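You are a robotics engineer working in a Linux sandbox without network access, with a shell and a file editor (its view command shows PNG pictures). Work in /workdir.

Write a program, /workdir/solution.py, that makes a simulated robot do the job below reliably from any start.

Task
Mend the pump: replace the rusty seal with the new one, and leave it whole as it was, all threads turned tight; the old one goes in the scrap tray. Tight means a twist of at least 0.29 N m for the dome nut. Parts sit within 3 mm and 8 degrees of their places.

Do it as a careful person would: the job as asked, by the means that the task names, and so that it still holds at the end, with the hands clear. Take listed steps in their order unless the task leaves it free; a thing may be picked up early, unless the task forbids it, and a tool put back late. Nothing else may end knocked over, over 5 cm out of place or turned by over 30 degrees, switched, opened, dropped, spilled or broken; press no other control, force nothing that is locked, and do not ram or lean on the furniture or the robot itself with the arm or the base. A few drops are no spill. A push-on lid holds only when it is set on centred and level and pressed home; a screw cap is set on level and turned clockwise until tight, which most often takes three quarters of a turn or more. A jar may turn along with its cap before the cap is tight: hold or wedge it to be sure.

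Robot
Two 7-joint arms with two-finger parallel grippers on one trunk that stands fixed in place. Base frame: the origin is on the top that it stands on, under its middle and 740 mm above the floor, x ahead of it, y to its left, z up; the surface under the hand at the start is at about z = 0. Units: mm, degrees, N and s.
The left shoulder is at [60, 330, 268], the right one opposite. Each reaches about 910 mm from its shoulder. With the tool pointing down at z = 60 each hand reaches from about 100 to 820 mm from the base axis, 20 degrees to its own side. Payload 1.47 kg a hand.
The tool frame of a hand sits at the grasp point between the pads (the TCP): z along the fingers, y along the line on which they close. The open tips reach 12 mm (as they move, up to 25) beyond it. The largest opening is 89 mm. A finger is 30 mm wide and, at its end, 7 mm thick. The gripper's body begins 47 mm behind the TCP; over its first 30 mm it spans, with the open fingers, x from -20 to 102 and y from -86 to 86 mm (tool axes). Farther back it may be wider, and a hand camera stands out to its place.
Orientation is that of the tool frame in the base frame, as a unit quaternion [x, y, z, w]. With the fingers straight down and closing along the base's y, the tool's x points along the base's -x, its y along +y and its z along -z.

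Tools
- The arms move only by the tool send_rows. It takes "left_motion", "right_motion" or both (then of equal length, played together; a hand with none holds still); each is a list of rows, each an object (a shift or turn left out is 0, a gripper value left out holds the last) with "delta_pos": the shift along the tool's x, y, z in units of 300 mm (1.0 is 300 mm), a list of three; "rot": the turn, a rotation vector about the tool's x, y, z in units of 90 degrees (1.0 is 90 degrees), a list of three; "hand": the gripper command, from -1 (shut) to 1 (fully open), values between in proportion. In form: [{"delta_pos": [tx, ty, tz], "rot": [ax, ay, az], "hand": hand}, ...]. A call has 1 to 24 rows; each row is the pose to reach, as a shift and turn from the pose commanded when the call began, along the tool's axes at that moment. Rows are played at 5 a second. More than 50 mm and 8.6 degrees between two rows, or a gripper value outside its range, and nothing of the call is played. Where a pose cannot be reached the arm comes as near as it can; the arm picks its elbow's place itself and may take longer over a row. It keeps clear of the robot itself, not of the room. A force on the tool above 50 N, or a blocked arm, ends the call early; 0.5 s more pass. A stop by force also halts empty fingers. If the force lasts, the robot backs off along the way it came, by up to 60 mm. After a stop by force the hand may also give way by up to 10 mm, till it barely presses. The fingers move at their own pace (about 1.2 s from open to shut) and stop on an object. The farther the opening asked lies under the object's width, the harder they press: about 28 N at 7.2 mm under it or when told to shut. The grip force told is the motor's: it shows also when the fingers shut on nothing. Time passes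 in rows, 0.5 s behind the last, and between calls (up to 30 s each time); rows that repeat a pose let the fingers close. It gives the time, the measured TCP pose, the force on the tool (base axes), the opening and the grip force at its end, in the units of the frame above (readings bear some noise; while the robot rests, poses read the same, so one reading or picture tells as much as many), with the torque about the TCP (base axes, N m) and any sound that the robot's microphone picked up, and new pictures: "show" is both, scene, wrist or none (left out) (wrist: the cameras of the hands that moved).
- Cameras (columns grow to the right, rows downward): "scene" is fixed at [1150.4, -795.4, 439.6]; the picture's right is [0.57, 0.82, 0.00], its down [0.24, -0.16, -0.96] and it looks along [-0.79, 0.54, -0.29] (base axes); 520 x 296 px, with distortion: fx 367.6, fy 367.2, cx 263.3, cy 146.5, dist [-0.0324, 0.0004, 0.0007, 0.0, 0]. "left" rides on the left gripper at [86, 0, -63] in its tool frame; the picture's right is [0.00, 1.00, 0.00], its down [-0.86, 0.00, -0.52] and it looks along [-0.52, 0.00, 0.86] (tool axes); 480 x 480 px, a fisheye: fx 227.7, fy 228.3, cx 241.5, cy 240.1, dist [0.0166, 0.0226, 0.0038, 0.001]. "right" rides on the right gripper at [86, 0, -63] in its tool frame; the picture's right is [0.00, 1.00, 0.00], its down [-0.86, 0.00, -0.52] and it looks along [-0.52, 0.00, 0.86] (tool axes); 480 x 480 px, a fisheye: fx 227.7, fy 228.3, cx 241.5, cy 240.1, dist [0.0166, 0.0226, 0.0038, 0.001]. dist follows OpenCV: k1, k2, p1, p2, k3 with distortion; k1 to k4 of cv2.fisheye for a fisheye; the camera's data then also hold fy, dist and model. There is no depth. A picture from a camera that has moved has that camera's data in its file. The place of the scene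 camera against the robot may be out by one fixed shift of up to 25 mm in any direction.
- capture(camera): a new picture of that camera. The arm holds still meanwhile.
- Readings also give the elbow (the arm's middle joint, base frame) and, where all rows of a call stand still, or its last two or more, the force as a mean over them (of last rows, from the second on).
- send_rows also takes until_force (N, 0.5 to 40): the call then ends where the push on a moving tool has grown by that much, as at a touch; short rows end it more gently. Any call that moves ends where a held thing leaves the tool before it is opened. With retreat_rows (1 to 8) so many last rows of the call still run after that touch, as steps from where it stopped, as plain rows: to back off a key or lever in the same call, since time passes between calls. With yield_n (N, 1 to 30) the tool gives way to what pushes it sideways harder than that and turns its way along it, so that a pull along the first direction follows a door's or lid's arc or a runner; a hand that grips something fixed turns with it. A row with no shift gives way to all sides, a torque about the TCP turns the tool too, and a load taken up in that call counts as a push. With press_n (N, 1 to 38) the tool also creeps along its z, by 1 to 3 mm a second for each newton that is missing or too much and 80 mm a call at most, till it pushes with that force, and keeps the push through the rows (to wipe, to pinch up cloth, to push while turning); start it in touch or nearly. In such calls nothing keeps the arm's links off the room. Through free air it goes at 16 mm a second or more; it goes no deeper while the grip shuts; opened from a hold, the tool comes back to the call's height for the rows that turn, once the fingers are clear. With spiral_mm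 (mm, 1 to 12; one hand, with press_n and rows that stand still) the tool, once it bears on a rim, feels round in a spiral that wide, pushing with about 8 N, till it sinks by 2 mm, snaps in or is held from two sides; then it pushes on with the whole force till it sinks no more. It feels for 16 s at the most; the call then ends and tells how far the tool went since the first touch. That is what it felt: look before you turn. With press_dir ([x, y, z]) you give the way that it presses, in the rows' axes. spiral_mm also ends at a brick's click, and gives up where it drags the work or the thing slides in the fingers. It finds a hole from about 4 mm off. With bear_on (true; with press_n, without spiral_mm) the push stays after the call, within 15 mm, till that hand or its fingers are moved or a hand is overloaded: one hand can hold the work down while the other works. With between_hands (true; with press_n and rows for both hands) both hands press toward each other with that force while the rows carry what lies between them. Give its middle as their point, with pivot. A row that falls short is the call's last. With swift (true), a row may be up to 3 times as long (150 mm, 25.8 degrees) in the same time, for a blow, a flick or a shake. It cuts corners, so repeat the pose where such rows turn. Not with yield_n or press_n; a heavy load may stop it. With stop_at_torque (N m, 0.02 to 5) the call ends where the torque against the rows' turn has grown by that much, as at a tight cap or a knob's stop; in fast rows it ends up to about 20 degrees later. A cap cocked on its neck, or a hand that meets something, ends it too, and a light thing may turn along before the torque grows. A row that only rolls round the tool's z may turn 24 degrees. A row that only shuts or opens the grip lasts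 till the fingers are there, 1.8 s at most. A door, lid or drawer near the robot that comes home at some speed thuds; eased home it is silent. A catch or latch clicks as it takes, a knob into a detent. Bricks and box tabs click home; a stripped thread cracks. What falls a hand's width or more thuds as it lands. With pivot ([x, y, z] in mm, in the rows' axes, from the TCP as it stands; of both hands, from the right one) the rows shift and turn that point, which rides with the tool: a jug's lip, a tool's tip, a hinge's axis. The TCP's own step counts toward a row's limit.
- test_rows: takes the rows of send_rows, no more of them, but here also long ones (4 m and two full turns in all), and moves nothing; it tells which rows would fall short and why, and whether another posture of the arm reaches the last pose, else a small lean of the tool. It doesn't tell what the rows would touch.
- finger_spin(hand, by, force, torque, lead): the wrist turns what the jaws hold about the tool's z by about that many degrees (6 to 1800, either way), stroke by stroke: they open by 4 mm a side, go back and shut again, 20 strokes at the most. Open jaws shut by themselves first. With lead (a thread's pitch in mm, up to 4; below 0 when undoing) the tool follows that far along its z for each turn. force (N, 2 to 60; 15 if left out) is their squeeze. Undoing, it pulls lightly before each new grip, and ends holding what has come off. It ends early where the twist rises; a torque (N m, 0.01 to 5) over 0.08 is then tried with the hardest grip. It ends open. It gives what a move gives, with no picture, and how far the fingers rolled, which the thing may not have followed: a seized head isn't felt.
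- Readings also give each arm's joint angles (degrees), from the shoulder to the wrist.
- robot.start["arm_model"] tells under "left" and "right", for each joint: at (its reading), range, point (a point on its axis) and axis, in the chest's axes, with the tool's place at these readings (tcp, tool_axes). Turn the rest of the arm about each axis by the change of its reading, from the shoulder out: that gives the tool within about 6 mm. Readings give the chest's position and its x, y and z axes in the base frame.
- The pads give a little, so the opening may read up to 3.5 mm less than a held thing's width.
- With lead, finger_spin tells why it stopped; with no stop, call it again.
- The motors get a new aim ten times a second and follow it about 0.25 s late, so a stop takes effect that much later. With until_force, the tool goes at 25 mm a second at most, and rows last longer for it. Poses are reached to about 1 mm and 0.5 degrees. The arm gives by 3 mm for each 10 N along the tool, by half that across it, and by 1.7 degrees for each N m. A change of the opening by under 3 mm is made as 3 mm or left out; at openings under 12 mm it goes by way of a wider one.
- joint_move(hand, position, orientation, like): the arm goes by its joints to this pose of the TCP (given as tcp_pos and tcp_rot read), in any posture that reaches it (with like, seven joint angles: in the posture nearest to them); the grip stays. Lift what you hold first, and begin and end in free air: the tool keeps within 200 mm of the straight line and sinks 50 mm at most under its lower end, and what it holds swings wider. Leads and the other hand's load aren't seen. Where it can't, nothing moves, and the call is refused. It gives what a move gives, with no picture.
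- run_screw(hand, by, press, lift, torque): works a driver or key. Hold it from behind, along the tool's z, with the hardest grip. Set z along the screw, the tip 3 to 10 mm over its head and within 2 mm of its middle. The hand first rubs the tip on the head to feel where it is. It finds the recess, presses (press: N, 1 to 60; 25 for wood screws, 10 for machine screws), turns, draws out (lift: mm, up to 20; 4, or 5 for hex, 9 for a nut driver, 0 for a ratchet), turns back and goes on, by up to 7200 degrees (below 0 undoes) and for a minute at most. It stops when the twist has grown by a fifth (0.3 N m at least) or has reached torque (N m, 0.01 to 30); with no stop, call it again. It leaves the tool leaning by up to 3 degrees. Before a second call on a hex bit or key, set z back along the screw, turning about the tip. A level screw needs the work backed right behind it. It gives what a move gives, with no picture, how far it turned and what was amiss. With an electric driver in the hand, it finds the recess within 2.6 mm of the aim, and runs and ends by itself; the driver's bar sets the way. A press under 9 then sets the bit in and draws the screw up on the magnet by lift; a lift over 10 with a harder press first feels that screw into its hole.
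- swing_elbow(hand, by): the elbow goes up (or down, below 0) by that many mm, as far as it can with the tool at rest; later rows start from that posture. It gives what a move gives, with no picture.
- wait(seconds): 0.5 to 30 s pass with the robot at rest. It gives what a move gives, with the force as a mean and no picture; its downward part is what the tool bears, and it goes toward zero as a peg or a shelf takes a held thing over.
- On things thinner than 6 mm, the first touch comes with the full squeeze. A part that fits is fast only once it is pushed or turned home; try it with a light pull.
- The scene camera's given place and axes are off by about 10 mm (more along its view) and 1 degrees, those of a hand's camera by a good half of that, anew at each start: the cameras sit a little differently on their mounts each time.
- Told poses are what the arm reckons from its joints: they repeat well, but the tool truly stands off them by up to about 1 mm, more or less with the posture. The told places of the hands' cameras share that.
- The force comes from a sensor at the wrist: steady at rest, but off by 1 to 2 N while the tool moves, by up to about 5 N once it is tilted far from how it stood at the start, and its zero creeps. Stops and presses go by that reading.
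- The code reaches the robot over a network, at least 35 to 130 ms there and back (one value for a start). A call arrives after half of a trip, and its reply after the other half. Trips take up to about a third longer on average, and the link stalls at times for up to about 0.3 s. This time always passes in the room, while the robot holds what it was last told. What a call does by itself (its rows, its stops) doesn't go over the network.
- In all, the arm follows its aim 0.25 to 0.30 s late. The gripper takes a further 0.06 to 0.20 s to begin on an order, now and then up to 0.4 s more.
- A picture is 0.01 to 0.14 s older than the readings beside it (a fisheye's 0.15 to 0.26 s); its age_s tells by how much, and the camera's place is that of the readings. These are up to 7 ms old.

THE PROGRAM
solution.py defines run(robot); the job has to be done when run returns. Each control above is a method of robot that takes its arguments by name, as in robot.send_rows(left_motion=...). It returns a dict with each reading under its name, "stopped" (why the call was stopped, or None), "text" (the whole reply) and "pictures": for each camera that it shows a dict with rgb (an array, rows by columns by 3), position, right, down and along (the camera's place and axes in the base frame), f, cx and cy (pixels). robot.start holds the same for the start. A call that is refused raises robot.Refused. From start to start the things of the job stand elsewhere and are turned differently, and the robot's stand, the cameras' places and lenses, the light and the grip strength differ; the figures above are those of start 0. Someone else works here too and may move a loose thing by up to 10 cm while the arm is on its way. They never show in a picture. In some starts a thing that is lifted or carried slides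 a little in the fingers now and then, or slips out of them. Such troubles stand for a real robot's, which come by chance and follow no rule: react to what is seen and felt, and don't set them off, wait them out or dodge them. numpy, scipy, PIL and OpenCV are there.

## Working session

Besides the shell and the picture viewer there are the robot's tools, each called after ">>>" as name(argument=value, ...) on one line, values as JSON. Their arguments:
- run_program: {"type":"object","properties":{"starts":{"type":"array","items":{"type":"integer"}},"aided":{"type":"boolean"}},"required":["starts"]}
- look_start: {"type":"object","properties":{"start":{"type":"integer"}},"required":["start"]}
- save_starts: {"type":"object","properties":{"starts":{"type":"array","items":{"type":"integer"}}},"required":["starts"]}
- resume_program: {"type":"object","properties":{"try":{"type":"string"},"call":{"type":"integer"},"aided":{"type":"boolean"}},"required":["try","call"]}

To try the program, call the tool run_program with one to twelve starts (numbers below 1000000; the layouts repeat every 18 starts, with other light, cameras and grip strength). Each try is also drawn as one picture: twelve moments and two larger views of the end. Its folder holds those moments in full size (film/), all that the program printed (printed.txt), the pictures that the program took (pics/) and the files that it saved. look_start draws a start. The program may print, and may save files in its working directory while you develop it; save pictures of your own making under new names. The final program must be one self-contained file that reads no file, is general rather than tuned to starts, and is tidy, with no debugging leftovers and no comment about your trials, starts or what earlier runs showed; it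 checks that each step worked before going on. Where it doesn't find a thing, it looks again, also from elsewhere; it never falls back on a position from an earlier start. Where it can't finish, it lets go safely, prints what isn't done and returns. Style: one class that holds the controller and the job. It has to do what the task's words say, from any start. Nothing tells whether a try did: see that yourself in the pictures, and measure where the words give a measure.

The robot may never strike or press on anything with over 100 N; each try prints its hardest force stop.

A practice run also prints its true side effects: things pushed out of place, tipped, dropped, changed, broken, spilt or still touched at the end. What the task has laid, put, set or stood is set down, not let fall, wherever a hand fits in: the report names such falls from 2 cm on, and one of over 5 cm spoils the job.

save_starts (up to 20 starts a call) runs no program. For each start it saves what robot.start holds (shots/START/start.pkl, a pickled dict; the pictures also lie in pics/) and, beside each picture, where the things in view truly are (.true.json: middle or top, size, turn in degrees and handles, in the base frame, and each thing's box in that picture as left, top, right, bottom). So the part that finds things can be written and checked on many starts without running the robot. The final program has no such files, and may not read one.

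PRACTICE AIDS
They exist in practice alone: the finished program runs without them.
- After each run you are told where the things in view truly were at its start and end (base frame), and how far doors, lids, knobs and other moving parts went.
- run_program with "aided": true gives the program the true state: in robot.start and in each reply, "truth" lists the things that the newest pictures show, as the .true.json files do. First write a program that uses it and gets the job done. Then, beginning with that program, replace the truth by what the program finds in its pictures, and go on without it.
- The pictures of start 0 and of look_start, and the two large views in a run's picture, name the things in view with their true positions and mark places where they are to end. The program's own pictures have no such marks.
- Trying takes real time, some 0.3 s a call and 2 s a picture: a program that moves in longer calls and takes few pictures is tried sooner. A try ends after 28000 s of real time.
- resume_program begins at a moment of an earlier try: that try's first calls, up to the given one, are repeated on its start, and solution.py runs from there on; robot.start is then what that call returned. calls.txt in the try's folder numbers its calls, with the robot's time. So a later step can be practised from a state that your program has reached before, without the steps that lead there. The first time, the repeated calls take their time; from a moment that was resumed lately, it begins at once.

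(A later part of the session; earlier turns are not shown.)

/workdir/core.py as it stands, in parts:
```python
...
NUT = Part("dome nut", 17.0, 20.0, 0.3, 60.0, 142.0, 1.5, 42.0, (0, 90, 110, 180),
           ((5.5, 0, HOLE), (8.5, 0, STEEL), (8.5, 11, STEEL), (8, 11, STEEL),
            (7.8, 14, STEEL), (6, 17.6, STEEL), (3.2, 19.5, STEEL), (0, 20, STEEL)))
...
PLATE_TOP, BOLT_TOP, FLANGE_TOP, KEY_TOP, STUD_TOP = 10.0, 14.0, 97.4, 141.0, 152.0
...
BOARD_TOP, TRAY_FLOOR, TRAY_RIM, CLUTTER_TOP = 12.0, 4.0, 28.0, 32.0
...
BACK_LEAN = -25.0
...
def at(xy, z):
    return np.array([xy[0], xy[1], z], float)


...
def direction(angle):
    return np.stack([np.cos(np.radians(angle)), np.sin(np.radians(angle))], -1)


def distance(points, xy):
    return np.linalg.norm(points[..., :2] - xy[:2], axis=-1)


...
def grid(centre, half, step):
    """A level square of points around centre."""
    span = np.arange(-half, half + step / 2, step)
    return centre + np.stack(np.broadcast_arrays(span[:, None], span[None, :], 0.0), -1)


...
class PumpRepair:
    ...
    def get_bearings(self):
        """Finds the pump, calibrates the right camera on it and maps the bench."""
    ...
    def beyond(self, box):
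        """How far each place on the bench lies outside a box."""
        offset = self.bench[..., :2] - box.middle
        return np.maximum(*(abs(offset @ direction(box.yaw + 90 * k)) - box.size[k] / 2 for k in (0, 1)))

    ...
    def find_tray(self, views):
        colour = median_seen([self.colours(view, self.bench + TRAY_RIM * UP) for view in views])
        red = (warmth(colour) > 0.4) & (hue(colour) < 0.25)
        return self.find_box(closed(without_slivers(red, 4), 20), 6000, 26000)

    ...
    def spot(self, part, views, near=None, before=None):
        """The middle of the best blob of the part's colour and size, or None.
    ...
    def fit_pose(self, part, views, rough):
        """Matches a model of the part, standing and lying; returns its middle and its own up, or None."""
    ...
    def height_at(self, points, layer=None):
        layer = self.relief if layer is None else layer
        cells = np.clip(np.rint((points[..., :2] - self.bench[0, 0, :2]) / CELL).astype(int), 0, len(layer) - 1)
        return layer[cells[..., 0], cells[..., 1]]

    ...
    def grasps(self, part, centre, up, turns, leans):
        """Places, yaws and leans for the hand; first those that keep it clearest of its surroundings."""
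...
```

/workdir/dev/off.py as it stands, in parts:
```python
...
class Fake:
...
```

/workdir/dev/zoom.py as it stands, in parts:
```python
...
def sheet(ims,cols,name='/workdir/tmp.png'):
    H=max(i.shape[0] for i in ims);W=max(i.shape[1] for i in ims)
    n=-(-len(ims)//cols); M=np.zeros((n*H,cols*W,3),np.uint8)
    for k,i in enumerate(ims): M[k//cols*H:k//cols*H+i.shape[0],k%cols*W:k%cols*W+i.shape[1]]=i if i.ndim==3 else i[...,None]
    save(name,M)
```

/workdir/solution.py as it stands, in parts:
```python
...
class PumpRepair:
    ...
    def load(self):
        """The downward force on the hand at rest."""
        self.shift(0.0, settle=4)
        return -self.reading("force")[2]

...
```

>>> run_program(starts=[55,57,58,60,61,62,65,66,68,69,70,71])

```text
start 55: the program ran to its end; ended at 1239 s after 616 calls; force stops 0; side effects: none; picture: runs/047_start55/film.png
truly, at the start (base frame, mm): new seal middle [319.0, 9.0, 9.0], turned -69.0 degrees; impeller middle [389.0, -247.0, 133.0], turned 135.0 degrees; dome nut middle [389.0, -247.0, 152.0], turned 135.0 degrees; rusty seal middle [389.0, -247.0, 115.0], turned 135.0 degrees; scrap tray top [537.0, -481.0, 4.0], turned 135.0 degrees; coolant pump middle [389.0, -247.0, 76.0], turned 135.0 degrees; spares board middle [198.0, -85.0, 6.0], turned 135.0 degrees; leaflet middle [405.0, -719.0, 133.0], turned 152.0 degrees; scrap tray middle [537.0, -481.0, 14.0], turned 135.0 degrees
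truly, at the end (base frame, mm): new seal middle [389.0, -247.0, 115.0], turned -65.0 degrees; impeller middle [389.0, -247.0, 133.0], turned 134.0 degrees; dome nut middle [389.0, -247.0, 152.0], turned -7.0 degrees; rusty seal middle [537.0, -481.0, 13.0], turned 135.0 degrees; scrap tray top [538.0, -481.0, 4.0], turned 135.0 degrees; scrap tray middle [538.0, -481.0, 14.0], turned 135.0 degrees; coolant pump middle [389.0, -247.0, 76.0], turned 135.0 degrees; leaflet middle [405.0, -719.0, 133.0], turned 152.0 degrees; pump spanner middle [696.0, -314.0, 25.0], turned 118.0 degrees; spanner rest middle [697.0, -314.0, 11.0], turned 118.0 degrees
Setback: stopped in row 9 (right hand): the held thing left the tool; the commanded pose is now the measured one
The pump is mended.

start 57: the program ran to its end; ended at 1197 s after 572 calls; force stops 0; side effects: none; picture: runs/047_start57/film.png
truly, at the start (base frame, mm): new seal middle [366.0, 30.0, 21.0], turned -177.0 degrees; impeller middle [389.0, -247.0, 133.0], turned 135.0 degrees; dome nut middle [389.0, -247.0, 152.0], turned 135.0 degrees; rusty seal middle [389.0, -247.0, 115.0], turned 135.0 degrees; scrap tray top [537.0, -481.0, 4.0], turned 135.0 degrees; leaflet middle [334.0, -604.0, 133.0], turned 123.0 degrees; scrap tray middle [537.0, -481.0, 14.0], turned 135.0 degrees; coolant pump middle [389.0, -247.0, 76.0], turned 135.0 degrees; spares board middle [294.0, -24.0, 6.0], turned 138.0 degrees; pump spanner middle [620.0, -366.0, 25.0], turned 134.0 degrees
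truly, at the end (base frame, mm): new seal middle [389.0, -247.0, 115.0], turned -179.0 degrees; impeller middle [389.0, -247.0, 133.0], turned 133.0 degrees; dome nut middle [389.0, -247.0, 152.0], turned 93.0 degrees; rusty seal middle [537.0, -481.0, 13.0], turned 135.0 degrees; scrap tray top [538.0, -481.0, 4.0], turned 135.0 degrees; leaflet middle [334.0, -604.0, 133.0], turned 123.0 degrees; scrap tray middle [538.0, -481.0, 14.0], turned 135.0 degrees; pump spanner middle [620.0, -366.0, 25.0], turned 134.0 degrees; coolant pump middle [389.0, -247.0, 76.0], turned 135.0 degrees; spanner rest middle [620.0, -366.0, 11.0], turned 134.0 degrees
The pump is mended.

start 58: the program ran to its end; ended at 1678 s after 839 calls; force stops 0; side effects: none; picture: runs/047_start58/film.png
truly, at the start (base frame, mm): new seal middle [274.0, 6.0, 21.0], turned 98.0 degrees; impeller middle [318.0, -177.0, 133.0], turned 135.0 degrees; dome nut middle [318.0, -177.0, 152.0], turned 135.0 degrees; rusty seal middle [318.0, -177.0, 115.0], turned 135.0 degrees; scrap tray top [467.0, -410.0, 4.0], turned 135.0 degrees; leaflet middle [342.0, -612.0, 133.0], turned 134.0 degrees; scrap tray middle [467.0, -410.0, 14.0], turned 135.0 degrees; pump spanner middle [542.0, -326.0, 25.0], turned 123.0 degrees; spanner rest middle [542.0, -326.0, 11.0], turned 123.0 degrees; coolant pump middle [318.0, -177.0, 76.0], turned 135.0 degrees; spares board middle [223.0, 15.0, 6.0], turned 152.0 degrees
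truly, at the end (base frame, mm): new seal middle [318.0, -177.0, 115.0], turned 99.0 degrees; impeller middle [318.0, -177.0, 133.0], turned 133.0 degrees; dome nut middle [318.0, -177.0, 152.0], turned 110.0 degrees; rusty seal middle [468.0, -411.0, 13.0], turned 107.0 degrees; scrap tray top [467.0, -410.0, 4.0], turned 135.0 degrees; leaflet middle [342.0, -612.0, 133.0], turned 134.0 degrees; scrap tray middle [467.0, -410.0, 14.0], turned 135.0 degrees; pump spanner middle [542.0, -326.0, 25.0], turned 123.0 degrees; spanner rest middle [542.0, -326.0, 11.0], turned 123.0 degrees
Setback: stopped in row 13 (right hand): the held thing left the tool; the commanded pose is now the measured one
Setback: stopped in row 8 (right hand): the held thing left the tool; the commanded pose is now the measured one
Setback: stopped in row 11 (right hand): the held thing left the tool; the commanded pose is now the measured one
Setback: stopped in row 9 (right hand): the held thing left the tool; the commanded pose is now the measured one
Setback: the jaws shut to 0 mm, not on the new seal
Setback: stopped in row 6 (right hand): the held thing left the tool; the commanded pose is now the measured one
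The pump is mended.

start 60: the program ran to its end; ended at 1318 s after 603 calls; force stops 0; side effects: none; picture: runs/047_start60/film.png
truly, at the start (base frame, mm): new seal middle [351.0, -122.0, 9.0], turned -168.0 degrees; impeller middle [389.0, -247.0, 133.0], turned 135.0 degrees; dome nut middle [389.0, -247.0, 152.0], turned 135.0 degrees; rusty seal middle [389.0, -247.0, 115.0], turned 135.0 degrees; scrap tray top [537.0, -481.0, 4.0], turned 135.0 degrees; leaflet middle [319.0, -596.0, 133.0], turned 144.0 degrees; coolant pump middle [389.0, -247.0, 76.0], turned 135.0 degrees; spares board middle [198.0, -85.0, 6.0], turned 135.0 degrees; scrap tray middle [537.0, -481.0, 14.0], turned 135.0 degrees; pump spanner middle [649.0, -256.0, 25.0], turned 131.0 degrees; spanner rest middle [649.0, -256.0, 11.0], turned 131.0 degrees
truly, at the end (base frame, mm): new seal middle [389.0, -248.0, 115.0], turned 105.0 degrees; impeller middle [389.0, -247.0, 133.0], turned 134.0 degrees; dome nut middle [389.0, -248.0, 152.0], turned 60.0 degrees; rusty seal middle [538.0, -482.0, 13.0], turned 135.0 degrees; scrap tray top [537.0, -481.0, 4.0], turned 135.0 degrees; leaflet middle [319.0, -596.0, 133.0], turned 144.0 degrees; scrap tray middle [537.0, -481.0, 14.0], turned 135.0 degrees; coolant pump middle [389.0, -248.0, 76.0], turned 135.0 degrees; pump spanner middle [649.0, -256.0, 25.0], turned 131.0 degrees; spanner rest middle [649.0, -256.0, 11.0], turned 131.0 degrees
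The pump is mended.

start 61: the program ran to its end; ended at 1287 s after 617 calls; force stops 0; side effects: none; picture: runs/047_start61/film.png
truly, at the start (base frame, mm): new seal middle [276.0, -90.0, 15.0], turned -29.0 degrees; impeller middle [389.0, -247.0, 133.0], turned 135.0 degrees; dome nut middle [389.0, -247.0, 152.0], turned 135.0 degrees; rusty seal middle [389.0, -247.0, 115.0], turned 135.0 degrees; scrap tray top [537.0, -481.0, 4.0], turned 135.0 degrees; coolant pump middle [389.0, -247.0, 76.0], turned 135.0 degrees; spares board middle [188.0, -63.0, 6.0], turned 146.0 degrees; leaflet middle [434.0, -691.0, 133.0], turned 142.0 degrees
truly, at the end (base frame, mm): new seal middle [389.0, -247.0, 115.0], turned 8.0 degrees; impeller middle [389.0, -247.0, 133.0], turned 134.0 degrees; dome nut middle [389.0, -247.0, 152.0], turned 42.0 degrees; rusty seal middle [538.0, -482.0, 13.0], turned 135.0 degrees; scrap tray top [538.0, -481.0, 4.0], turned 135.0 degrees; scrap tray middle [538.0, -481.0, 14.0], turned 135.0 degrees; leaflet middle [434.0, -691.0, 133.0], turned 142.0 degrees; pump spanner middle [601.0, -328.0, 25.0], turned 124.0 degrees; coolant pump middle [389.0, -247.0, 76.0], turned 135.0 degrees; spanner rest middle [601.0, -328.0, 11.0], turned 124.0 degrees
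The pump is mended.

start 62: the program ran to its end; ended at 2026 s after 1022 calls; force stops 0; side effects: none; picture: runs/047_start62/film.png
truly, at the start (base frame, mm): new seal middle [303.0, 52.0, 21.0], turned -41.0 degrees; impeller middle [389.0, -247.0, 133.0], turned 135.0 degrees; dome nut middle [389.0, -247.0, 152.0], turned 135.0 degrees; rusty seal middle [389.0, -247.0, 115.0], turned 135.0 degrees; scrap tray top [537.0, -481.0, 4.0], turned 135.0 degrees; coolant pump middle [389.0, -247.0, 76.0], turned 135.0 degrees; spares board middle [266.0, 8.0, 6.0], turned 130.0 degrees
truly, at the end (base frame, mm): new seal middle [389.0, -247.0, 115.0], turned -39.0 degrees; impeller middle [389.0, -247.0, 133.0], turned 135.0 degrees; dome nut middle [389.0, -247.0, 152.0], turned -36.0 degrees; rusty seal middle [570.0, -503.0, 13.0], turned 137.0 degrees; scrap tray top [550.0, -479.0, 4.0], turned 139.0 degrees; scrap tray middle [550.0, -479.0, 14.0], turned 139.0 degrees; coolant pump middle [389.0, -247.0, 76.0], turned 135.0 degrees; pump spanner middle [688.0, -367.0, 25.0], turned 121.0 degrees; leaflet middle [260.0, -650.0, 133.0], turned 128.0 degrees; spanner rest middle [688.0, -367.0, 11.0], turned 121.0 degrees
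Setback: the jaws shut to 0 mm, not on the dome nut
Setback: the fingers came down on something at the dome nut
Setback: something else came up with the dome nut
Setback: the fingers came down on something at the dome nut
Setback: the jaws shut to 4 mm, not on the dome nut
Setback: the dome nut is not in sight
Setback: the fingers came down on something at the dome nut
Setback: the fingers came down on something at the dome nut
Setback: the fingers came down on something at the dome nut
Setback: the fingers came down on something at the dome nut
Setback: the dome nut is not in sight
Setback: the fingers came down on something at the dome nut
The pump is mended.

start 65: the program ran to its end; ended at 1191 s after 581 calls; force stops 0; side effects: none; picture: runs/047_start65/film.png
truly, at the start (base frame, mm): new seal middle [374.0, -104.0, 9.0], turned 35.0 degrees; impeller middle [389.0, -247.0, 133.0], turned 135.0 degrees; dome nut middle [389.0, -247.0, 152.0], turned 135.0 degrees; rusty seal middle [389.0, -247.0, 115.0], turned 135.0 degrees; scrap tray top [537.0, -481.0, 4.0], turned 135.0 degrees; leaflet middle [318.0, -593.0, 133.0], turned 146.0 degrees; coolant pump middle [389.0, -247.0, 76.0], turned 135.0 degrees; scrap tray middle [537.0, -481.0, 14.0], turned 135.0 degrees; pump spanner middle [573.0, -264.0, 25.0], turned 136.0 degrees; spanner rest middle [573.0, -264.0, 11.0], turned 136.0 degrees
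truly, at the end (base frame, mm): new seal middle [389.0, -247.0, 115.0], turned 38.0 degrees; impeller middle [389.0, -247.0, 133.0], turned 134.0 degrees; dome nut middle [389.0, -247.0, 152.0], turned 82.0 degrees; rusty seal middle [538.0, -482.0, 13.0], turned 135.0 degrees; scrap tray top [538.0, -481.0, 4.0], turned 135.0 degrees; leaflet middle [318.0, -593.0, 133.0], turned 146.0 degrees; scrap tray middle [538.0, -481.0, 14.0], turned 135.0 degrees; coolant pump middle [389.0, -247.0, 76.0], turned 135.0 degrees; pump spanner middle [573.0, -264.0, 25.0], turned 136.0 degrees; spanner rest middle [573.0, -264.0, 11.0], turned 136.0 degrees
The pump is mended.

start 66: the program ran to its end; ended at 1441 s after 666 calls; force stops 0; side effects: none; picture: runs/047_start66/film.png
truly, at the start (base frame, mm): new seal middle [252.0, -164.0, 15.0], turned -161.0 degrees; impeller middle [389.0, -247.0, 133.0], turned 135.0 degrees; dome nut middle [389.0, -247.0, 152.0], turned 135.0 degrees; rusty seal middle [389.0, -247.0, 115.0], turned 135.0 degrees; scrap tray top [537.0, -481.0, 4.0], turned 135.0 degrees; leaflet middle [334.0, -588.0, 133.0], turned 140.0 degrees; scrap tray middle [537.0, -481.0, 14.0], turned 135.0 degrees; coolant pump middle [389.0, -247.0, 76.0], turned 135.0 degrees; pump spanner middle [573.0, -349.0, 25.0], turned 145.0 degrees; spanner rest middle [573.0, -349.0, 11.0], turned 145.0 degrees; spares board middle [165.0, -126.0, 6.0], turned 136.0 degrees
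truly, at the end (base frame, mm): new seal middle [389.0, -247.0, 115.0], turned 129.0 degrees; impeller middle [389.0, -247.0, 133.0], turned 135.0 degrees; dome nut middle [389.0, -247.0, 152.0], turned 36.0 degrees; rusty seal middle [537.0, -481.0, 13.0], turned 135.0 degrees; scrap tray top [538.0, -481.0, 4.0], turned 135.0 degrees; leaflet middle [334.0, -588.0, 133.0], turned 140.0 degrees; scrap tray middle [538.0, -481.0, 14.0], turned 135.0 degrees; pump spanner middle [573.0, -349.0, 25.0], turned 145.0 degrees; spanner rest middle [573.0, -349.0, 11.0], turned 145.0 degrees; coolant pump middle [389.0, -247.0, 76.0], turned 135.0 degrees
Setback: the jaws shut to 0 mm, not on the new seal
The pump is mended.

start 68: the program ran to its end; ended at 1307 s after 659 calls; force stops 0; side effects: none; picture: runs/047_start68/film.png
truly, at the start (base frame, mm): new seal middle [252.0, -117.0, 16.0], turned -22.0 degrees; impeller middle [389.0, -247.0, 133.0], turned 135.0 degrees; dome nut middle [389.0, -247.0, 152.0], turned 135.0 degrees; rusty seal middle [389.0, -247.0, 115.0], turned 135.0 degrees; scrap tray top [537.0, -481.0, 4.0], turned 135.0 degrees; coolant pump middle [389.0, -247.0, 76.0], turned 135.0 degrees; leaflet middle [343.0, -634.0, 133.0], turned 123.0 degrees; spares board middle [139.0, -135.0, 6.0], turned 148.0 degrees; scrap tray middle [537.0, -481.0, 14.0], turned 135.0 degrees
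truly, at the end (base frame, mm): new seal middle [389.0, -248.0, 115.0], turned -38.0 degrees; impeller middle [389.0, -248.0, 133.0], turned 134.0 degrees; dome nut middle [389.0, -248.0, 152.0], turned 42.0 degrees; rusty seal middle [538.0, -482.0, 13.0], turned 135.0 degrees; scrap tray top [537.0, -481.0, 4.0], turned 135.0 degrees; leaflet middle [343.0, -634.0, 133.0], turned 123.0 degrees; scrap tray middle [537.0, -481.0, 14.0], turned 135.0 degrees; pump spanner middle [631.0, -376.0, 25.0], turned 156.0 degrees; coolant pump middle [389.0, -248.0, 76.0], turned 135.0 degrees; spanner rest middle [631.0, -376.0, 11.0], turned 156.0 degrees
Setback: the jaws shut to 0 mm, not on the dome nut
The pump is mended.

start 69: the program ran to its end; ended at 1197 s after 581 calls; force stops 0; side effects: none; picture: runs/047_start69/film.png
truly, at the start (base frame, mm): new seal middle [345.0, -41.0, 9.0], turned -152.0 degrees; impeller middle [389.0, -247.0, 133.0], turned 135.0 degrees; dome nut middle [389.0, -247.0, 152.0], turned 135.0 degrees; rusty seal middle [389.0, -247.0, 115.0], turned 135.0 degrees; scrap tray top [537.0, -481.0, 4.0], turned 135.0 degrees; coolant pump middle [389.0, -247.0, 76.0], turned 135.0 degrees; spares board middle [198.0, -85.0, 6.0], turned 135.0 degrees; leaflet middle [377.0, -641.0, 133.0], turned 140.0 degrees
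truly, at the end (base frame, mm): new seal middle [389.0, -247.0, 115.0], turned -139.0 degrees; impeller middle [389.0, -247.0, 133.0], turned 135.0 degrees; dome nut middle [389.0, -247.0, 152.0], turned 65.0 degrees; rusty seal middle [537.0, -482.0, 13.0], turned 135.0 degrees; scrap tray top [538.0, -481.0, 4.0], turned 135.0 degrees; leaflet middle [377.0, -641.0, 133.0], turned 140.0 degrees; scrap tray middle [538.0, -481.0, 14.0], turned 135.0 degrees; coolant pump middle [389.0, -247.0, 76.0], turned 135.0 degrees; pump spanner middle [608.0, -296.0, 25.0], turned 134.0 degrees; spanner rest middle [608.0, -296.0, 11.0], turned 134.0 degrees
The pump is mended.

start 70: the program ran to its end; ended at 1267 s after 587 calls; force stops 0; side effects: none; picture: runs/047_start70/film.png
truly, at the start (base frame, mm): new seal middle [326.0, -35.0, 9.0], turned -175.0 degrees; impeller middle [389.0, -247.0, 133.0], turned 135.0 degrees; dome nut middle [389.0, -247.0, 152.0], turned 135.0 degrees; rusty seal middle [389.0, -247.0, 115.0], turned 135.0 degrees; scrap tray top [537.0, -481.0, 4.0], turned 135.0 degrees; leaflet middle [320.0, -619.0, 133.0], turned 152.0 degrees; coolant pump middle [389.0, -247.0, 76.0], turned 135.0 degrees; scrap tray middle [537.0, -481.0, 14.0], turned 135.0 degrees; spares board middle [198.0, -85.0, 6.0], turned 135.0 degrees
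truly, at the end (base frame, mm): new seal middle [389.0, -247.0, 115.0], turned 170.0 degrees; impeller middle [389.0, -247.0, 133.0], turned 133.0 degrees; dome nut middle [389.0, -247.0, 152.0], turned 60.0 degrees; rusty seal middle [538.0, -482.0, 13.0], turned 135.0 degrees; scrap tray top [538.0, -481.0, 4.0], turned 135.0 degrees; leaflet middle [320.0, -619.0, 133.0], turned 152.0 degrees; scrap tray middle [538.0, -481.0, 14.0], turned 135.0 degrees; coolant pump middle [389.0, -247.0, 76.0], turned 135.0 degrees; pump spanner middle [646.0, -321.0, 25.0], turned 98.0 degrees; spanner rest middle [646.0, -321.0, 11.0], turned 98.0 degrees
The pump is mended.

start 71: the program ran to its end; ended at 1208 s after 614 calls; force stops 0; side effects: none; picture: runs/047_start71/film.png
truly, at the start (base frame, mm): new seal middle [223.0, 26.0, 21.0], turned -165.0 degrees; impeller middle [389.0, -247.0, 133.0], turned 135.0 degrees; dome nut middle [389.0, -247.0, 152.0], turned 135.0 degrees; rusty seal middle [389.0, -247.0, 115.0], turned 135.0 degrees; scrap tray top [537.0, -481.0, 4.0], turned 135.0 degrees; coolant pump middle [389.0, -247.0, 76.0], turned 135.0 degrees; leaflet middle [359.0, -631.0, 133.0], turned 139.0 degrees; spares board middle [216.0, -29.0, 6.0], turned 115.0 degrees; scrap tray middle [537.0, -481.0, 14.0], turned 135.0 degrees; pump spanner middle [648.0, -317.0, 25.0], turned 164.0 degrees; spanner rest middle [648.0, -317.0, 11.0], turned 164.0 degrees
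truly, at the end (base frame, mm): new seal middle [389.0, -247.0, 115.0], turned -148.0 degrees; impeller middle [389.0, -247.0, 133.0], turned 133.0 degrees; dome nut middle [389.0, -247.0, 152.0], turned 63.0 degrees; rusty seal middle [539.0, -481.0, 13.0], turned 135.0 degrees; scrap tray top [538.0, -481.0, 4.0], turned 135.0 degrees; leaflet middle [359.0, -631.0, 133.0], turned 139.0 degrees; scrap tray middle [538.0, -481.0, 14.0], turned 135.0 degrees; coolant pump middle [389.0, -247.0, 76.0], turned 135.0 degrees; pump spanner middle [648.0, -317.0, 25.0], turned 164.0 degrees; spanner rest middle [648.0, -317.0, 11.0], turned 164.0 degrees
The pump is mended.
```

View /workdir/runs/047_start62/film.png

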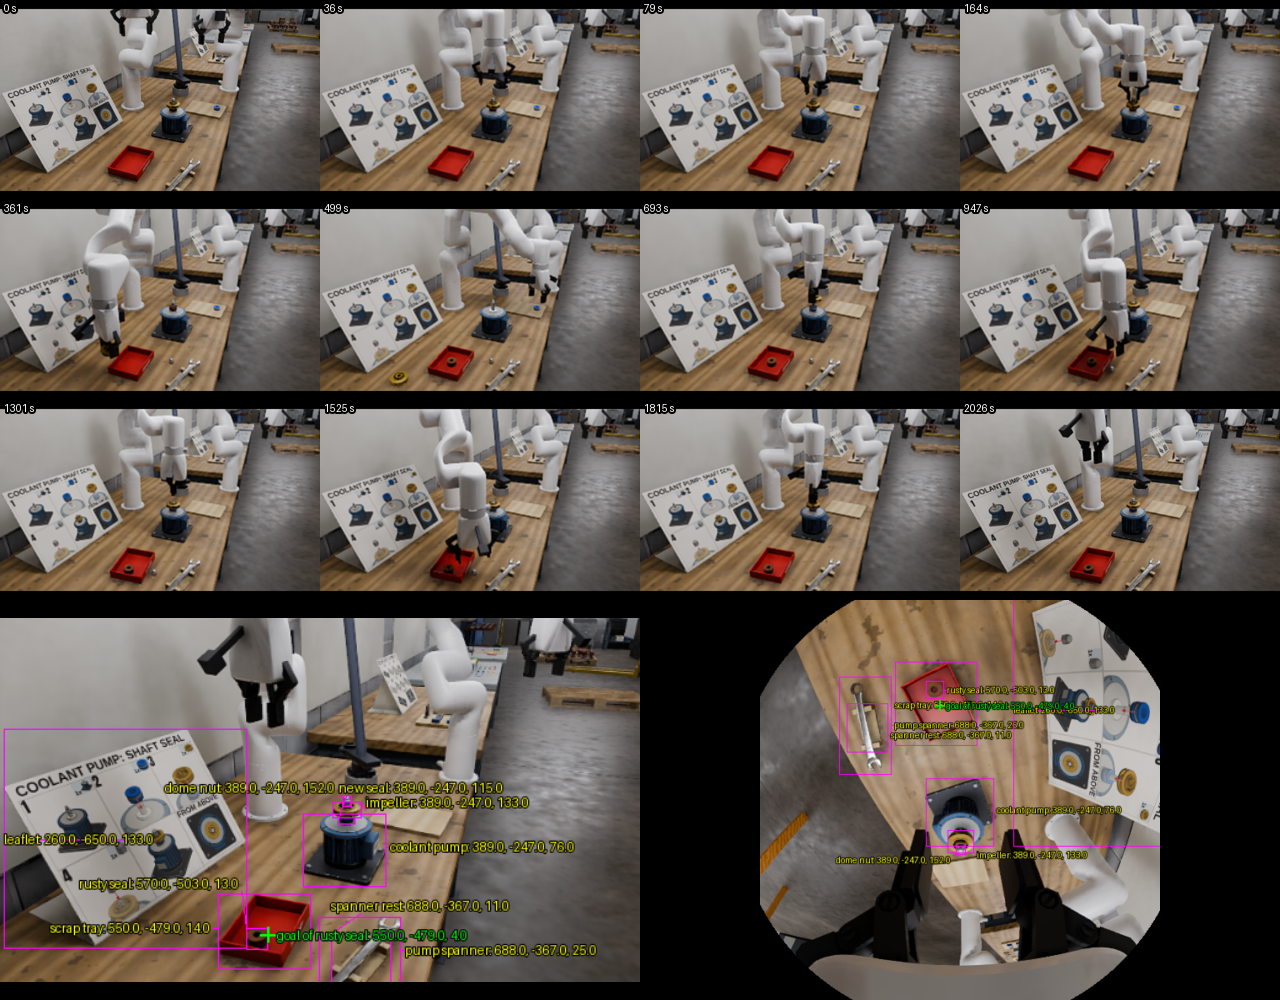

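```bash
cd /workdir; md5sum solution.py; ls runs/047_start62 runs/047_start62/pics | head -40; ls runs/047_start62/pics | wc -l; python3 - <<'E'
import json,glob
for f in sorted(glob.glob('/workdir/runs/047_start62/pics/*.json')):
    if 'true' in f: continue
    j=json.load(open(f)); print(f.split('/')[-1],[round(x) for x in j['position']], end=' | ')
E
grep -n capture runs/047_start62/calls.txt | tr '\n' ';' | cut -c1-3000
```

```text
1ed2958947f6053ad2ff35faf87619e9  solution.py
runs/047_start62:
calls.txt
film
film.png
pics
printed.txt
solution.py

runs/047_start62/pics:
000_left.json
000_left.png
000_right.json
000_right.png
000_scene.json
000_scene.png
011_right.json
011_right.png
015_right.json
015_right.png
019_right.json
019_right.png
023_right.json
023_right.png
028_right.json
028_right.png
032_right.json
032_right.png
035_right.json
035_right.png
206_right.json
206_right.png
209_right.json
209_right.png
220_right.json
220_right.png
224_right.json
224_right.png
240_right.json
240_right.png
243_right.json
156
000_left.json [298, -75, 449] | 000_right.json [295, -394, 500] | 000_scene.json [1208, -644, 545] | 011_right.json [312, -204, 292] | 015_right.json [430, -174, 342] | 019_right.json [461, -292, 293] | 023_right.json [341, -322, 342] | 028_right.json [484, -101, 393] | 032_right.json [625, -495, 392] | 035_right.json [655, -513, 392] | 206_right.json [524, -532, 233] | 209_right.json [577, -512, 232] | 220_right.json [529, -538, 232] | 224_right.json [582, -517, 232] | 240_right.json [281, 144, 144] | 243_right.json [216, 40, 142] | 336_right.json [485, -727, 142] | 340_right.json [606, -715, 142] | 487_right.json [573, -436, 165] | 490_right.json [670, -361, 164] | 513_right.json [573, -436, 163] | 516_right.json [669, -361, 165] | 519_right.json [680, -424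, 142] | 522_right.json [587, -344, 142] | 543_right.json [630, -518, 141] | 546_right.json [655, -400, 143] | 580_right.json [669, -434, 143] | 584_right.json [577, -352, 142] | 607_right.json [589, -540, 142] | 610_right.json [672, -453, 142] | 635_right.json [663, -423, 142] | 638_right.json [570, -344, 142] | 641_right.json [702, -437, 142] | 644_right.json [624, -345, 142] | 648_right.json [317, -202, 293] | 651_right.json [432, -173, 342] | 655_right.json [463, -291, 293] | 658_right.json [344, -321, 342] | 662_right.json [484, -100, 392] | 665_right.json [624, -495, 391] | 668_right.json [656, -513, 393] | 680_right.json [316, -203, 292] | 683_right.json [432, -173, 342] | 686_right.json [463, -292, 292] | 689_right.json [344, -321, 342] | 693_right.json [484, -101, 393] | 696_right.json [622, -495, 392] | 699_right.json [655, -513, 392] | 702_right.json [702, -439, 143] | 706_right.json [624, -344, 142] | 729_right.json [682, -473, 140] | 732_right.json [625, -364, 143] | 756_right.json [656, -499, 142] | 759_right.json [660, -375, 143] | 780_right.json [666, -381, 140] | 783_right.json [545, -376, 143] | 807_right.json [683, -472, 143] | 810_right.json [628, -362, 142] | 814_right.json [316, -204, 293] | 818_right.json [433, -174, 343] | 822_right.json [463, -292, 292] | 826_right.json [345, -322, 343] | 830_right.json [484, -101, 392] | 833_right.json [625, -494, 392] | 837_right.json [656, -512, 393] | 847_right.json [314, -203, 292] | 850_right.json [434, -174, 342] | 853_right.json [463, -291, 292] | 856_right.json [345, -322, 343] | 859_right.json [484, -100, 392] | 863_right.json [623, -495, 392] | 866_right.json [656, -514, 392] | 870_right.json [702, -438, 142] | 873_right.json [625, -345, 142] | 897_right.json [681, -474, 141] | 900_right.json [625, -366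, 143] | 934_right.json [573, -436, 164] | 937_right.json [670, -361, 164] | 7:7 26.0 s capture;10:10 31.6 s capture;13:13 37.3 s capture;16:16 42.9 s capture;20:20 51.0 s capture;23:23 55.8 s capture;26:26 60.4 s capture;178:178 446.9 s capture;181:181 451.4 s capture;192:192 468.1 s capture;195:195 472.5 s capture;210:210 501.9 s capture;213:213 507.5 s capture;302:302 638.2 s capture;306:306 645.2 s capture;448:448 836.8 s capture;451:451 842.5 s capture;473:473 880.7 s capture;476:476 886.3 s capture;479:479 888.8 s capture;482:482 894.5 s capture;502:502 931.3 s capture;505:505 936.9 s capture;538:538 994.6 s capture;541:541 1000.2 s capture;564:564 1039.9 s capture;567:567 1045.5 s capture;591:591 1085.5 s capture;594:594 1091.1 s capture;597:597 1097.4 s capture;600:600 1103.0 s capture;603:603 1112.4 s capture;606:606 1118.0 s capture;610:610 1125.2 s capture;613:613 1130.9 s capture;617:617 1138.4 s capture;620:620 1143.2 s capture;623:623 1147.9 s capture;634:634 1187.4 s capture;637:637 1193.0 s capture;640:640 1198.7 s capture;643:643 1204.3 s capture;647:647 1212.0 s capture;650:650 1216.9 s capture;653:653 1221.5 s capture;656:656 1229.7 s capture;659:659 1235.3 s capture;682:682 1271.4 s capture;685:685 1277.0 s capture;708:708 1313.3 s capture;711:711 1318.9 s capture;732:732 1353.4 s capture;735:735 1359.1 s capture;758:758 1396.4 s capture;761:761 1402.1 s capture;765:765 1408.3 s capture;769:769 1415.0 s capture;773:773 1421.9 s capture;777:777 1428.8 s capture;781:781 1436.4 s capture;784:784 1441.2 s capture;787:787 1445.9 s capture;797:797 1483.6 s capture;800:800 1489.2 s capture;803:803 1494.9 s capture;806:806 1500.5 s capture;809:809 1506.9 s capture;813:813 1512.7 s capture;816:816 1517.3 s capture;819:819 1525.7 s capture;822:822 1531.4 s capture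;846:846 1572.6 s capture;849:849 1578.2 s capture;882:882 1633.5 s capture;885:885 1639.2 s capture;
```

```bash
cd /workdir && cat dev/zoom.py; python3 - <<'E'
import cv2,numpy as np
ims=[]
for n in (487,490,513,516,519,522,543,546,580,584,607,610,635,638,641,644,702,706,729,732):
    im=cv2.imread(f'/workdir/runs/047_start62/pics/{n:03d}_right.png')[60:380,80:400].copy(); cv2.putText(im,str(n),(3,16),0,.6,(0,255,255),2); ims.append(im)
cv2.imwrite('/workdir/tmp.png',np.vstack([np.hstack(ims[i:i+5]) for i in range(0,20,5)]))
E
cat runs/047_start62/pics/487_right.json; sed -n 446,540p runs/047_start62/calls.txt | tr '\n' ';'
```

```text
import pickle,sys,numpy as np,cv2
sys.path.insert(0,'/workdir')
from geo import *
def crops(run,tags,name,size=50,sc=5):
    out=[]
    for p in pickle.load(open(f'/workdir/runs/{run}/pics.pkl','rb')):
        if not any(p['tag'].startswith(t) for t in tags): continue
        T={t['name']:t for t in p['truth'] or [] if 'centre' in t}
        if name not in T: continue
        for c,q in p['pictures'].items():
            u,v=project(q,T[name]['centre'])[0]
            im=cv2.getRectSubPix(q['rgb'],(2*size,2*size),(float(u),float(v)))
            im=cv2.resize(im,None,fx=sc,fy=sc,interpolation=cv2.INTER_CUBIC); cv2.putText(im,f"{run[4:]} {p['n']} {p['tag']}",(3,14),0,.5,(255,255,0),1); out.append(im)
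    return out
def sheet(ims,cols,name='/workdir/tmp.png'):
    H=max(i.shape[0] for i in ims);W=max(i.shape[1] for i in ims)
    n=-(-len(ims)//cols); M=np.zeros((n*H,cols*W,3),np.uint8)
    for k,i in enumerate(ims): M[k//cols*H:k//cols*H+i.shape[0],k%cols*W:k%cols*W+i.shape[1]]=i if i.ndim==3 else i[...,None]
    save(name,M)
{"position": [572.7, -436.1, 165.4], "right": [-0.9919, 0.1264, -0.008], "down": [0.1044, 0.8523, 0.5125], "along": [0.0716, 0.5076, -0.8586], "f": 227.7, "cx": 241.5, "cy": 240.1, "fy": 228.3, "dist": [0.0166, 0.0226, 0.0038, 0.001], "model": "fisheye", "age_s": 0.213}446 835.7 s send_rows;447 836.7 s send_rows;448 836.8 s capture;449 841.3 s send_rows;450 842.4 s send_rows;451 842.5 s capture;452 848.7 s send_rows;453 849.8 s send_rows;454 853.6 s send_rows;455 855.4 s send_rows;456 856.6 s send_rows;457 857.7 s send_rows;458 859.3 s send_rows;459 861.2 s send_rows;460 862.9 s send_rows;461 864.7 s send_rows;462 865.6 s send_rows;463 868.2 s send_rows;464 869.3 s send_rows;465 870.4 s send_rows;466 871.4 s send_rows;467 872.5 s send_rows;468 873.5 s send_rows;469 875.0 s send_rows;470 876.3 s send_rows;471 879.5 s send_rows;472 880.6 s send_rows;473 880.7 s capture;474 885.2 s send_rows;475 886.2 s send_rows;476 886.3 s capture;477 887.7 s send_rows;478 888.8 s send_rows;479 888.8 s capture;480 893.3 s send_rows;481 894.4 s send_rows;482 894.5 s capture;483 899.4 s test_rows;484 899.5 s test_rows;485 905.0 s send_rows;486 906.6 s send_rows;487 907.7 s send_rows;488 909.4 s send_rows;489 912.4 s send_rows;490 913.6 s send_rows;491 914.8 s send_rows;492 916.4 s send_rows;493 918.1 s send_rows;494 919.2 s send_rows;495 922.2 s send_rows;496 923.3 s send_rows;497 924.3 s send_rows;498 925.8 s send_rows;499 927.1 s send_rows;500 930.1 s send_rows;501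 931.2 s send_rows;502 931.3 s capture;503 935.8 s send_rows;504 936.9 s send_rows;505 936.9 s capture;506 941.9 s test_rows;507 942.0 s test_rows;508 947.1 s send_rows;509 948.1 s send_rows;510 949.8 s send_rows;511 952.9 s send_rows;512 954.2 s send_rows;513 956.1 s send_rows;514 957.4 s send_rows;515 958.4 s send_rows;516 959.5 s send_rows;517 960.5 s send_rows;518 961.6 s send_rows;519 963.3 s send_rows;520 969.1 s send_rows;521 970.4 s send_rows;522 972.0 s send_rows;523 973.5 s send_rows;524 975.1 s send_rows;525 976.8 s send_rows;526 978.4 s send_rows;527 979.3 s send_rows;528 982.4 s send_rows;529 983.4 s send_rows;530 984.5 s send_rows;531 985.5 s send_rows;532 986.6 s send_rows;533 987.6 s send_rows;534 989.1 s send_rows;535 990.4 s send_rows;536 993.5 s send_rows;537 994.5 s send_rows;538 994.6 s capture;539 999.1 s send_rows;540 1000.1 s send_rows;
```

View /workdir/tmp.png

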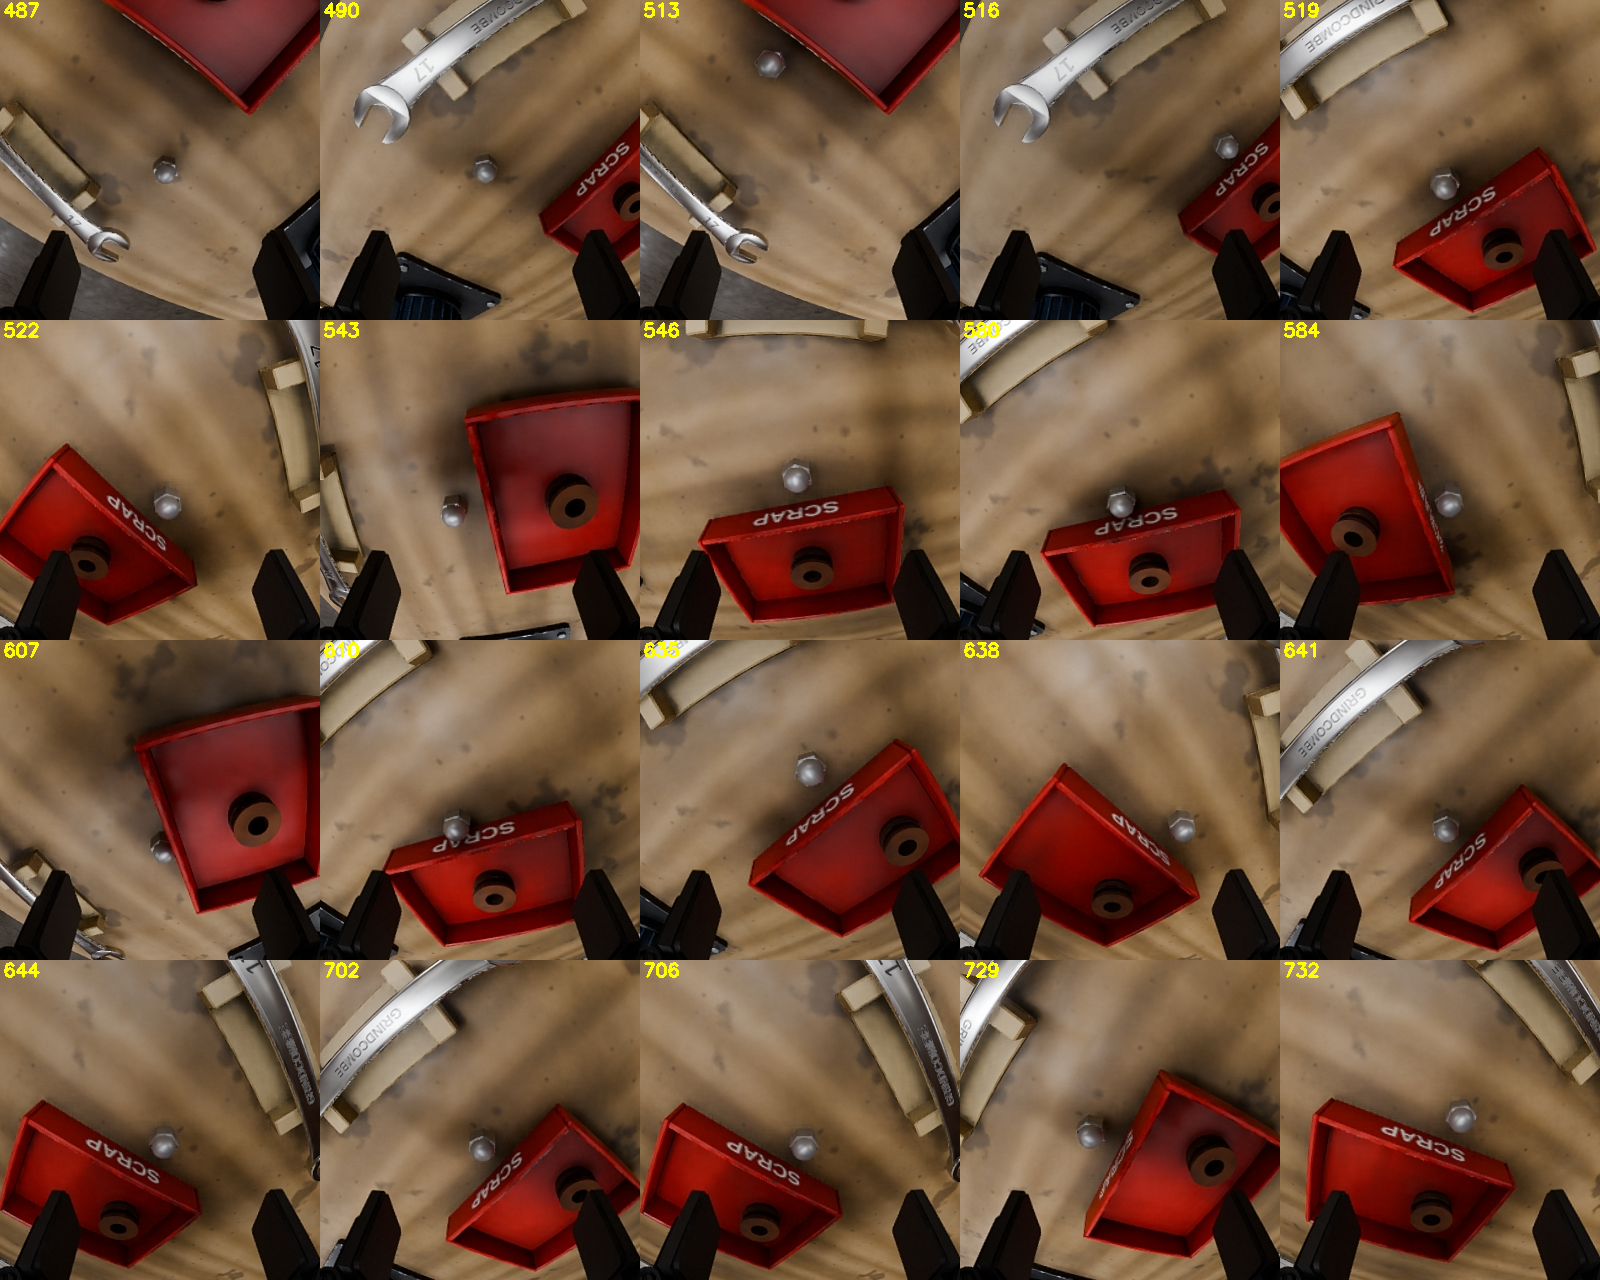

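```bash
cd /workdir && cat > dev/plain.py <<'E'
from dev.off import *
import json
from PIL import Image
def load(run):
    P={}
    for f in sorted(glob.glob(f'/workdir/runs/{run}/pics/*.json'),key=lambda f:int(f.split('/')[-1].split('_')[0])):
        if 'true' in f: continue
        n,cam=f.split('/')[-1][:-5].split('_'); j=json.load(open(f)); j['rgb']=np.array(Image.open(f[:-4]+'png').convert('RGB'))
        P.setdefault(int(n),dict(n=int(n),tag='',pictures={},truth=None))['pictures'][cam]=j
    P=list(P.values())
    for p in P[1:8]: p['tag']='get_bearings'
    return P
def setup2(run):
    P=load(run); st=dict(START); st['pictures']=P[0]['pictures']; a=Off(Fake(st)); a.P=P; a.get_bearings()
    a.N=lambda *ns:a.V([p for p in P if p['n'] in ns])
    return a
def local(a,xy,marks=(),half=130,sc=3):
    pts=grid(at(xy,0),half,1.0); R=a.height_at(pts); im=np.zeros(R.shape+(3,),np.uint8)+60
    im[R==0]=(150,120,70); im[R==BOARD_TOP]=(220,220,150); im[R==TRAY_FLOOR]=(200,0,0); im[R==TRAY_RIM]=(120,0,0); im[R==PLATE_TOP]=(0,0,90); im[R>CLUTTER_TOP]=200
    if a.tray is not None: im[abs(a.height_at(pts,a.beyond(a.tray)))<1]=(255,255,0)
    for m,c in marks: im[distance(pts,np.array(m,float))<3]=c
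    return cv2.resize(np.ascontiguousarray(im[::-1,::-1]),None,fx=sc/2,fy=sc/2,interpolation=cv2.INTER_NEAREST)
E
cat > dev/u9.py <<'E'
from dev.plain import *
a=setup2('047_start62'); print(a.tray, a.find_tray(a.N(206,209)),a.find_tray(a.N(220,224)))
ims=[]
for ns in ((487,490),(519,522),(543,546),(580,584),(607,610),(641,644),(702,706),(729,732)):
    V=a.N(*ns); xy=np.array([600.,-430.]); r=a.spot(NUT,V,near=xy); f=r is not None and a.fit_pose(NUT,V,r)
    print(ns,r,f,a.find_tray(V))
    if f:
        G=a.grasps(NUT,f[0],f[1],range(-150,151,10),(0.0,-8.0,-15.0,BACK_LEAN,35.0))
        for g in G[:3]: print('    ',g.place,'%.0f'%g.yaw,g.lean,'%.0f'%g.cost)
        g=G[0]; ims.append(local(a,xy,[(f[0],(255,255,255))]+[(g.place[:2]+s*25*direction(g.yaw+90)+k*direction(g.yaw),(0,255,0)) for s in(-1,1) for k in(-15,0,15)]))
sheet(ims,4)
E
python3 -m dev.u9
```

```text
Box(middle=array([ 532., -477.]), size=(108.89444732666016, 154.14927673339844), yaw=45.0) Box(middle=array([ 537., -482.]), size=(108.8944320678711, 140.00714111328125), yaw=45.0) Box(middle=array([ 537.5, -482.5]), size=(108.8944320678711, 138.59291076660156), yaw=45.0)
(487, 490) [ 584. -348.   10.] (array([ 584., -350.,   10.]), array([0., 0., 1.])) Box(middle=array([ 544.5, -473.5]), size=(128.6934356689453, 138.59291076660156), yaw=45.0)
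     [ 584. -350.   10.] 128 0.0 0
     [ 584. -350.   10.] 118 0.0 0
     [ 584. -350.   10.] 138 0.0 0
(519, 522) [ 596. -430.   10.] (array([ 592.5, -457.5,    6.7]), array([-0.9,  0.3, -0.3])) Box(middle=array([ 551., -468.]), size=(106.06600952148438, 137.1787109375), yaw=45.0)
     [ 601.7 -461.5    6.7] 157 35.0 127
     [ 600.8 -463.     6.7] 147 35.0 131
     [ 599.8 -464.4    6.7] 137 35.0 132
(543, 546) [ 598. -428.   10.] (array([ 583. , -438. ,    8.5]), array([0.8, 0.6, 0. ])) Box(middle=array([ 545.5, -477.5]), size=(124.45079040527344, 140.00714111328125), yaw=45.0)
     [ 589.2 -445.8    8.5] 128 35.0 99
     [ 576.8 -430.2    8.5] 308 35.0 103
     [ 576.8 -430.2    8.5] 128 -25.0 104
(580, 584) [ 586. -436.   10.] (array([ 576.5, -423. ,   12.5]), array([1. , 0.2, 0. ])) Box(middle=array([ 530.8, -459.4]), size=(125.85865020751953, 139.77267456054688), yaw=18.434947967529297)
     [ 585.9 -419.6   12.5] 200 -15.0 91
     [ 585.2 -418.    12.5] 210 -15.0 94
     [ 581.5 -414.4   12.5] 240 -15.0 97
(607, 610) [ 586. -432.   10.] (array([ 576.5, -430. ,    8.5]), array([ 0.2, -1. ,  0. ])) Box(middle=array([ 537.8, -464.6]), size=(124.9070816040039, 140.7981414794922), yaw=19.98310661315918)
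     [ 581.4 -438.7    8.5] 119 35.0 115
     [ 582.8 -437.8    8.5] 129 35.0 117
     [ 584.1 -436.6    8.5] 139 35.0 120
(641, 644) [ 616. -430.   10.] (array([ 592.5, -439. ,    8.5]), array([ 0.6, -0.8,  0. ])) Box(middle=array([ 564.5, -463.5]), size=(108.8944320678711, 141.42135620117188), yaw=45.0)
     [ 601.3 -434.2    8.5] 208 -15.0 105
     [ 597.7 -430.5    8.5] 238 -15.0 109
     [ 600.3 -432.8    8.5] 218 -15.0 110
(702, 706) [ 614. -430.   10.] (array([ 600. , -447. ,    6.5]), array([ 0.6, -0.8,  0. ])) Box(middle=array([ 565., -463.]), size=(107.48021697998047, 141.42135620117188), yaw=45.0)
     [ 607.9 -440.9    6.5] 218 -15.0 110
     [ 608.8 -442.3    6.5] 208 -15.0 111
     [ 606.7 -439.6    6.5] 228 -15.0 115
(729, 732) [ 616. -430.   10.] (array([ 597.5, -435.5,   10.7]), array([ 0.6,  0.7, -0.3])) Box(middle=array([ 559. , -472.6]), size=(122.1202392578125, 141.90823364257812), yaw=46.909156799316406)
     [ 604.1 -428.    10.7] 229 -15.0 49
     [ 605.3 -429.2   10.7] 219 -15.0 56
     [ 604.1 -428.    10.7] 229 -8.0 57
```

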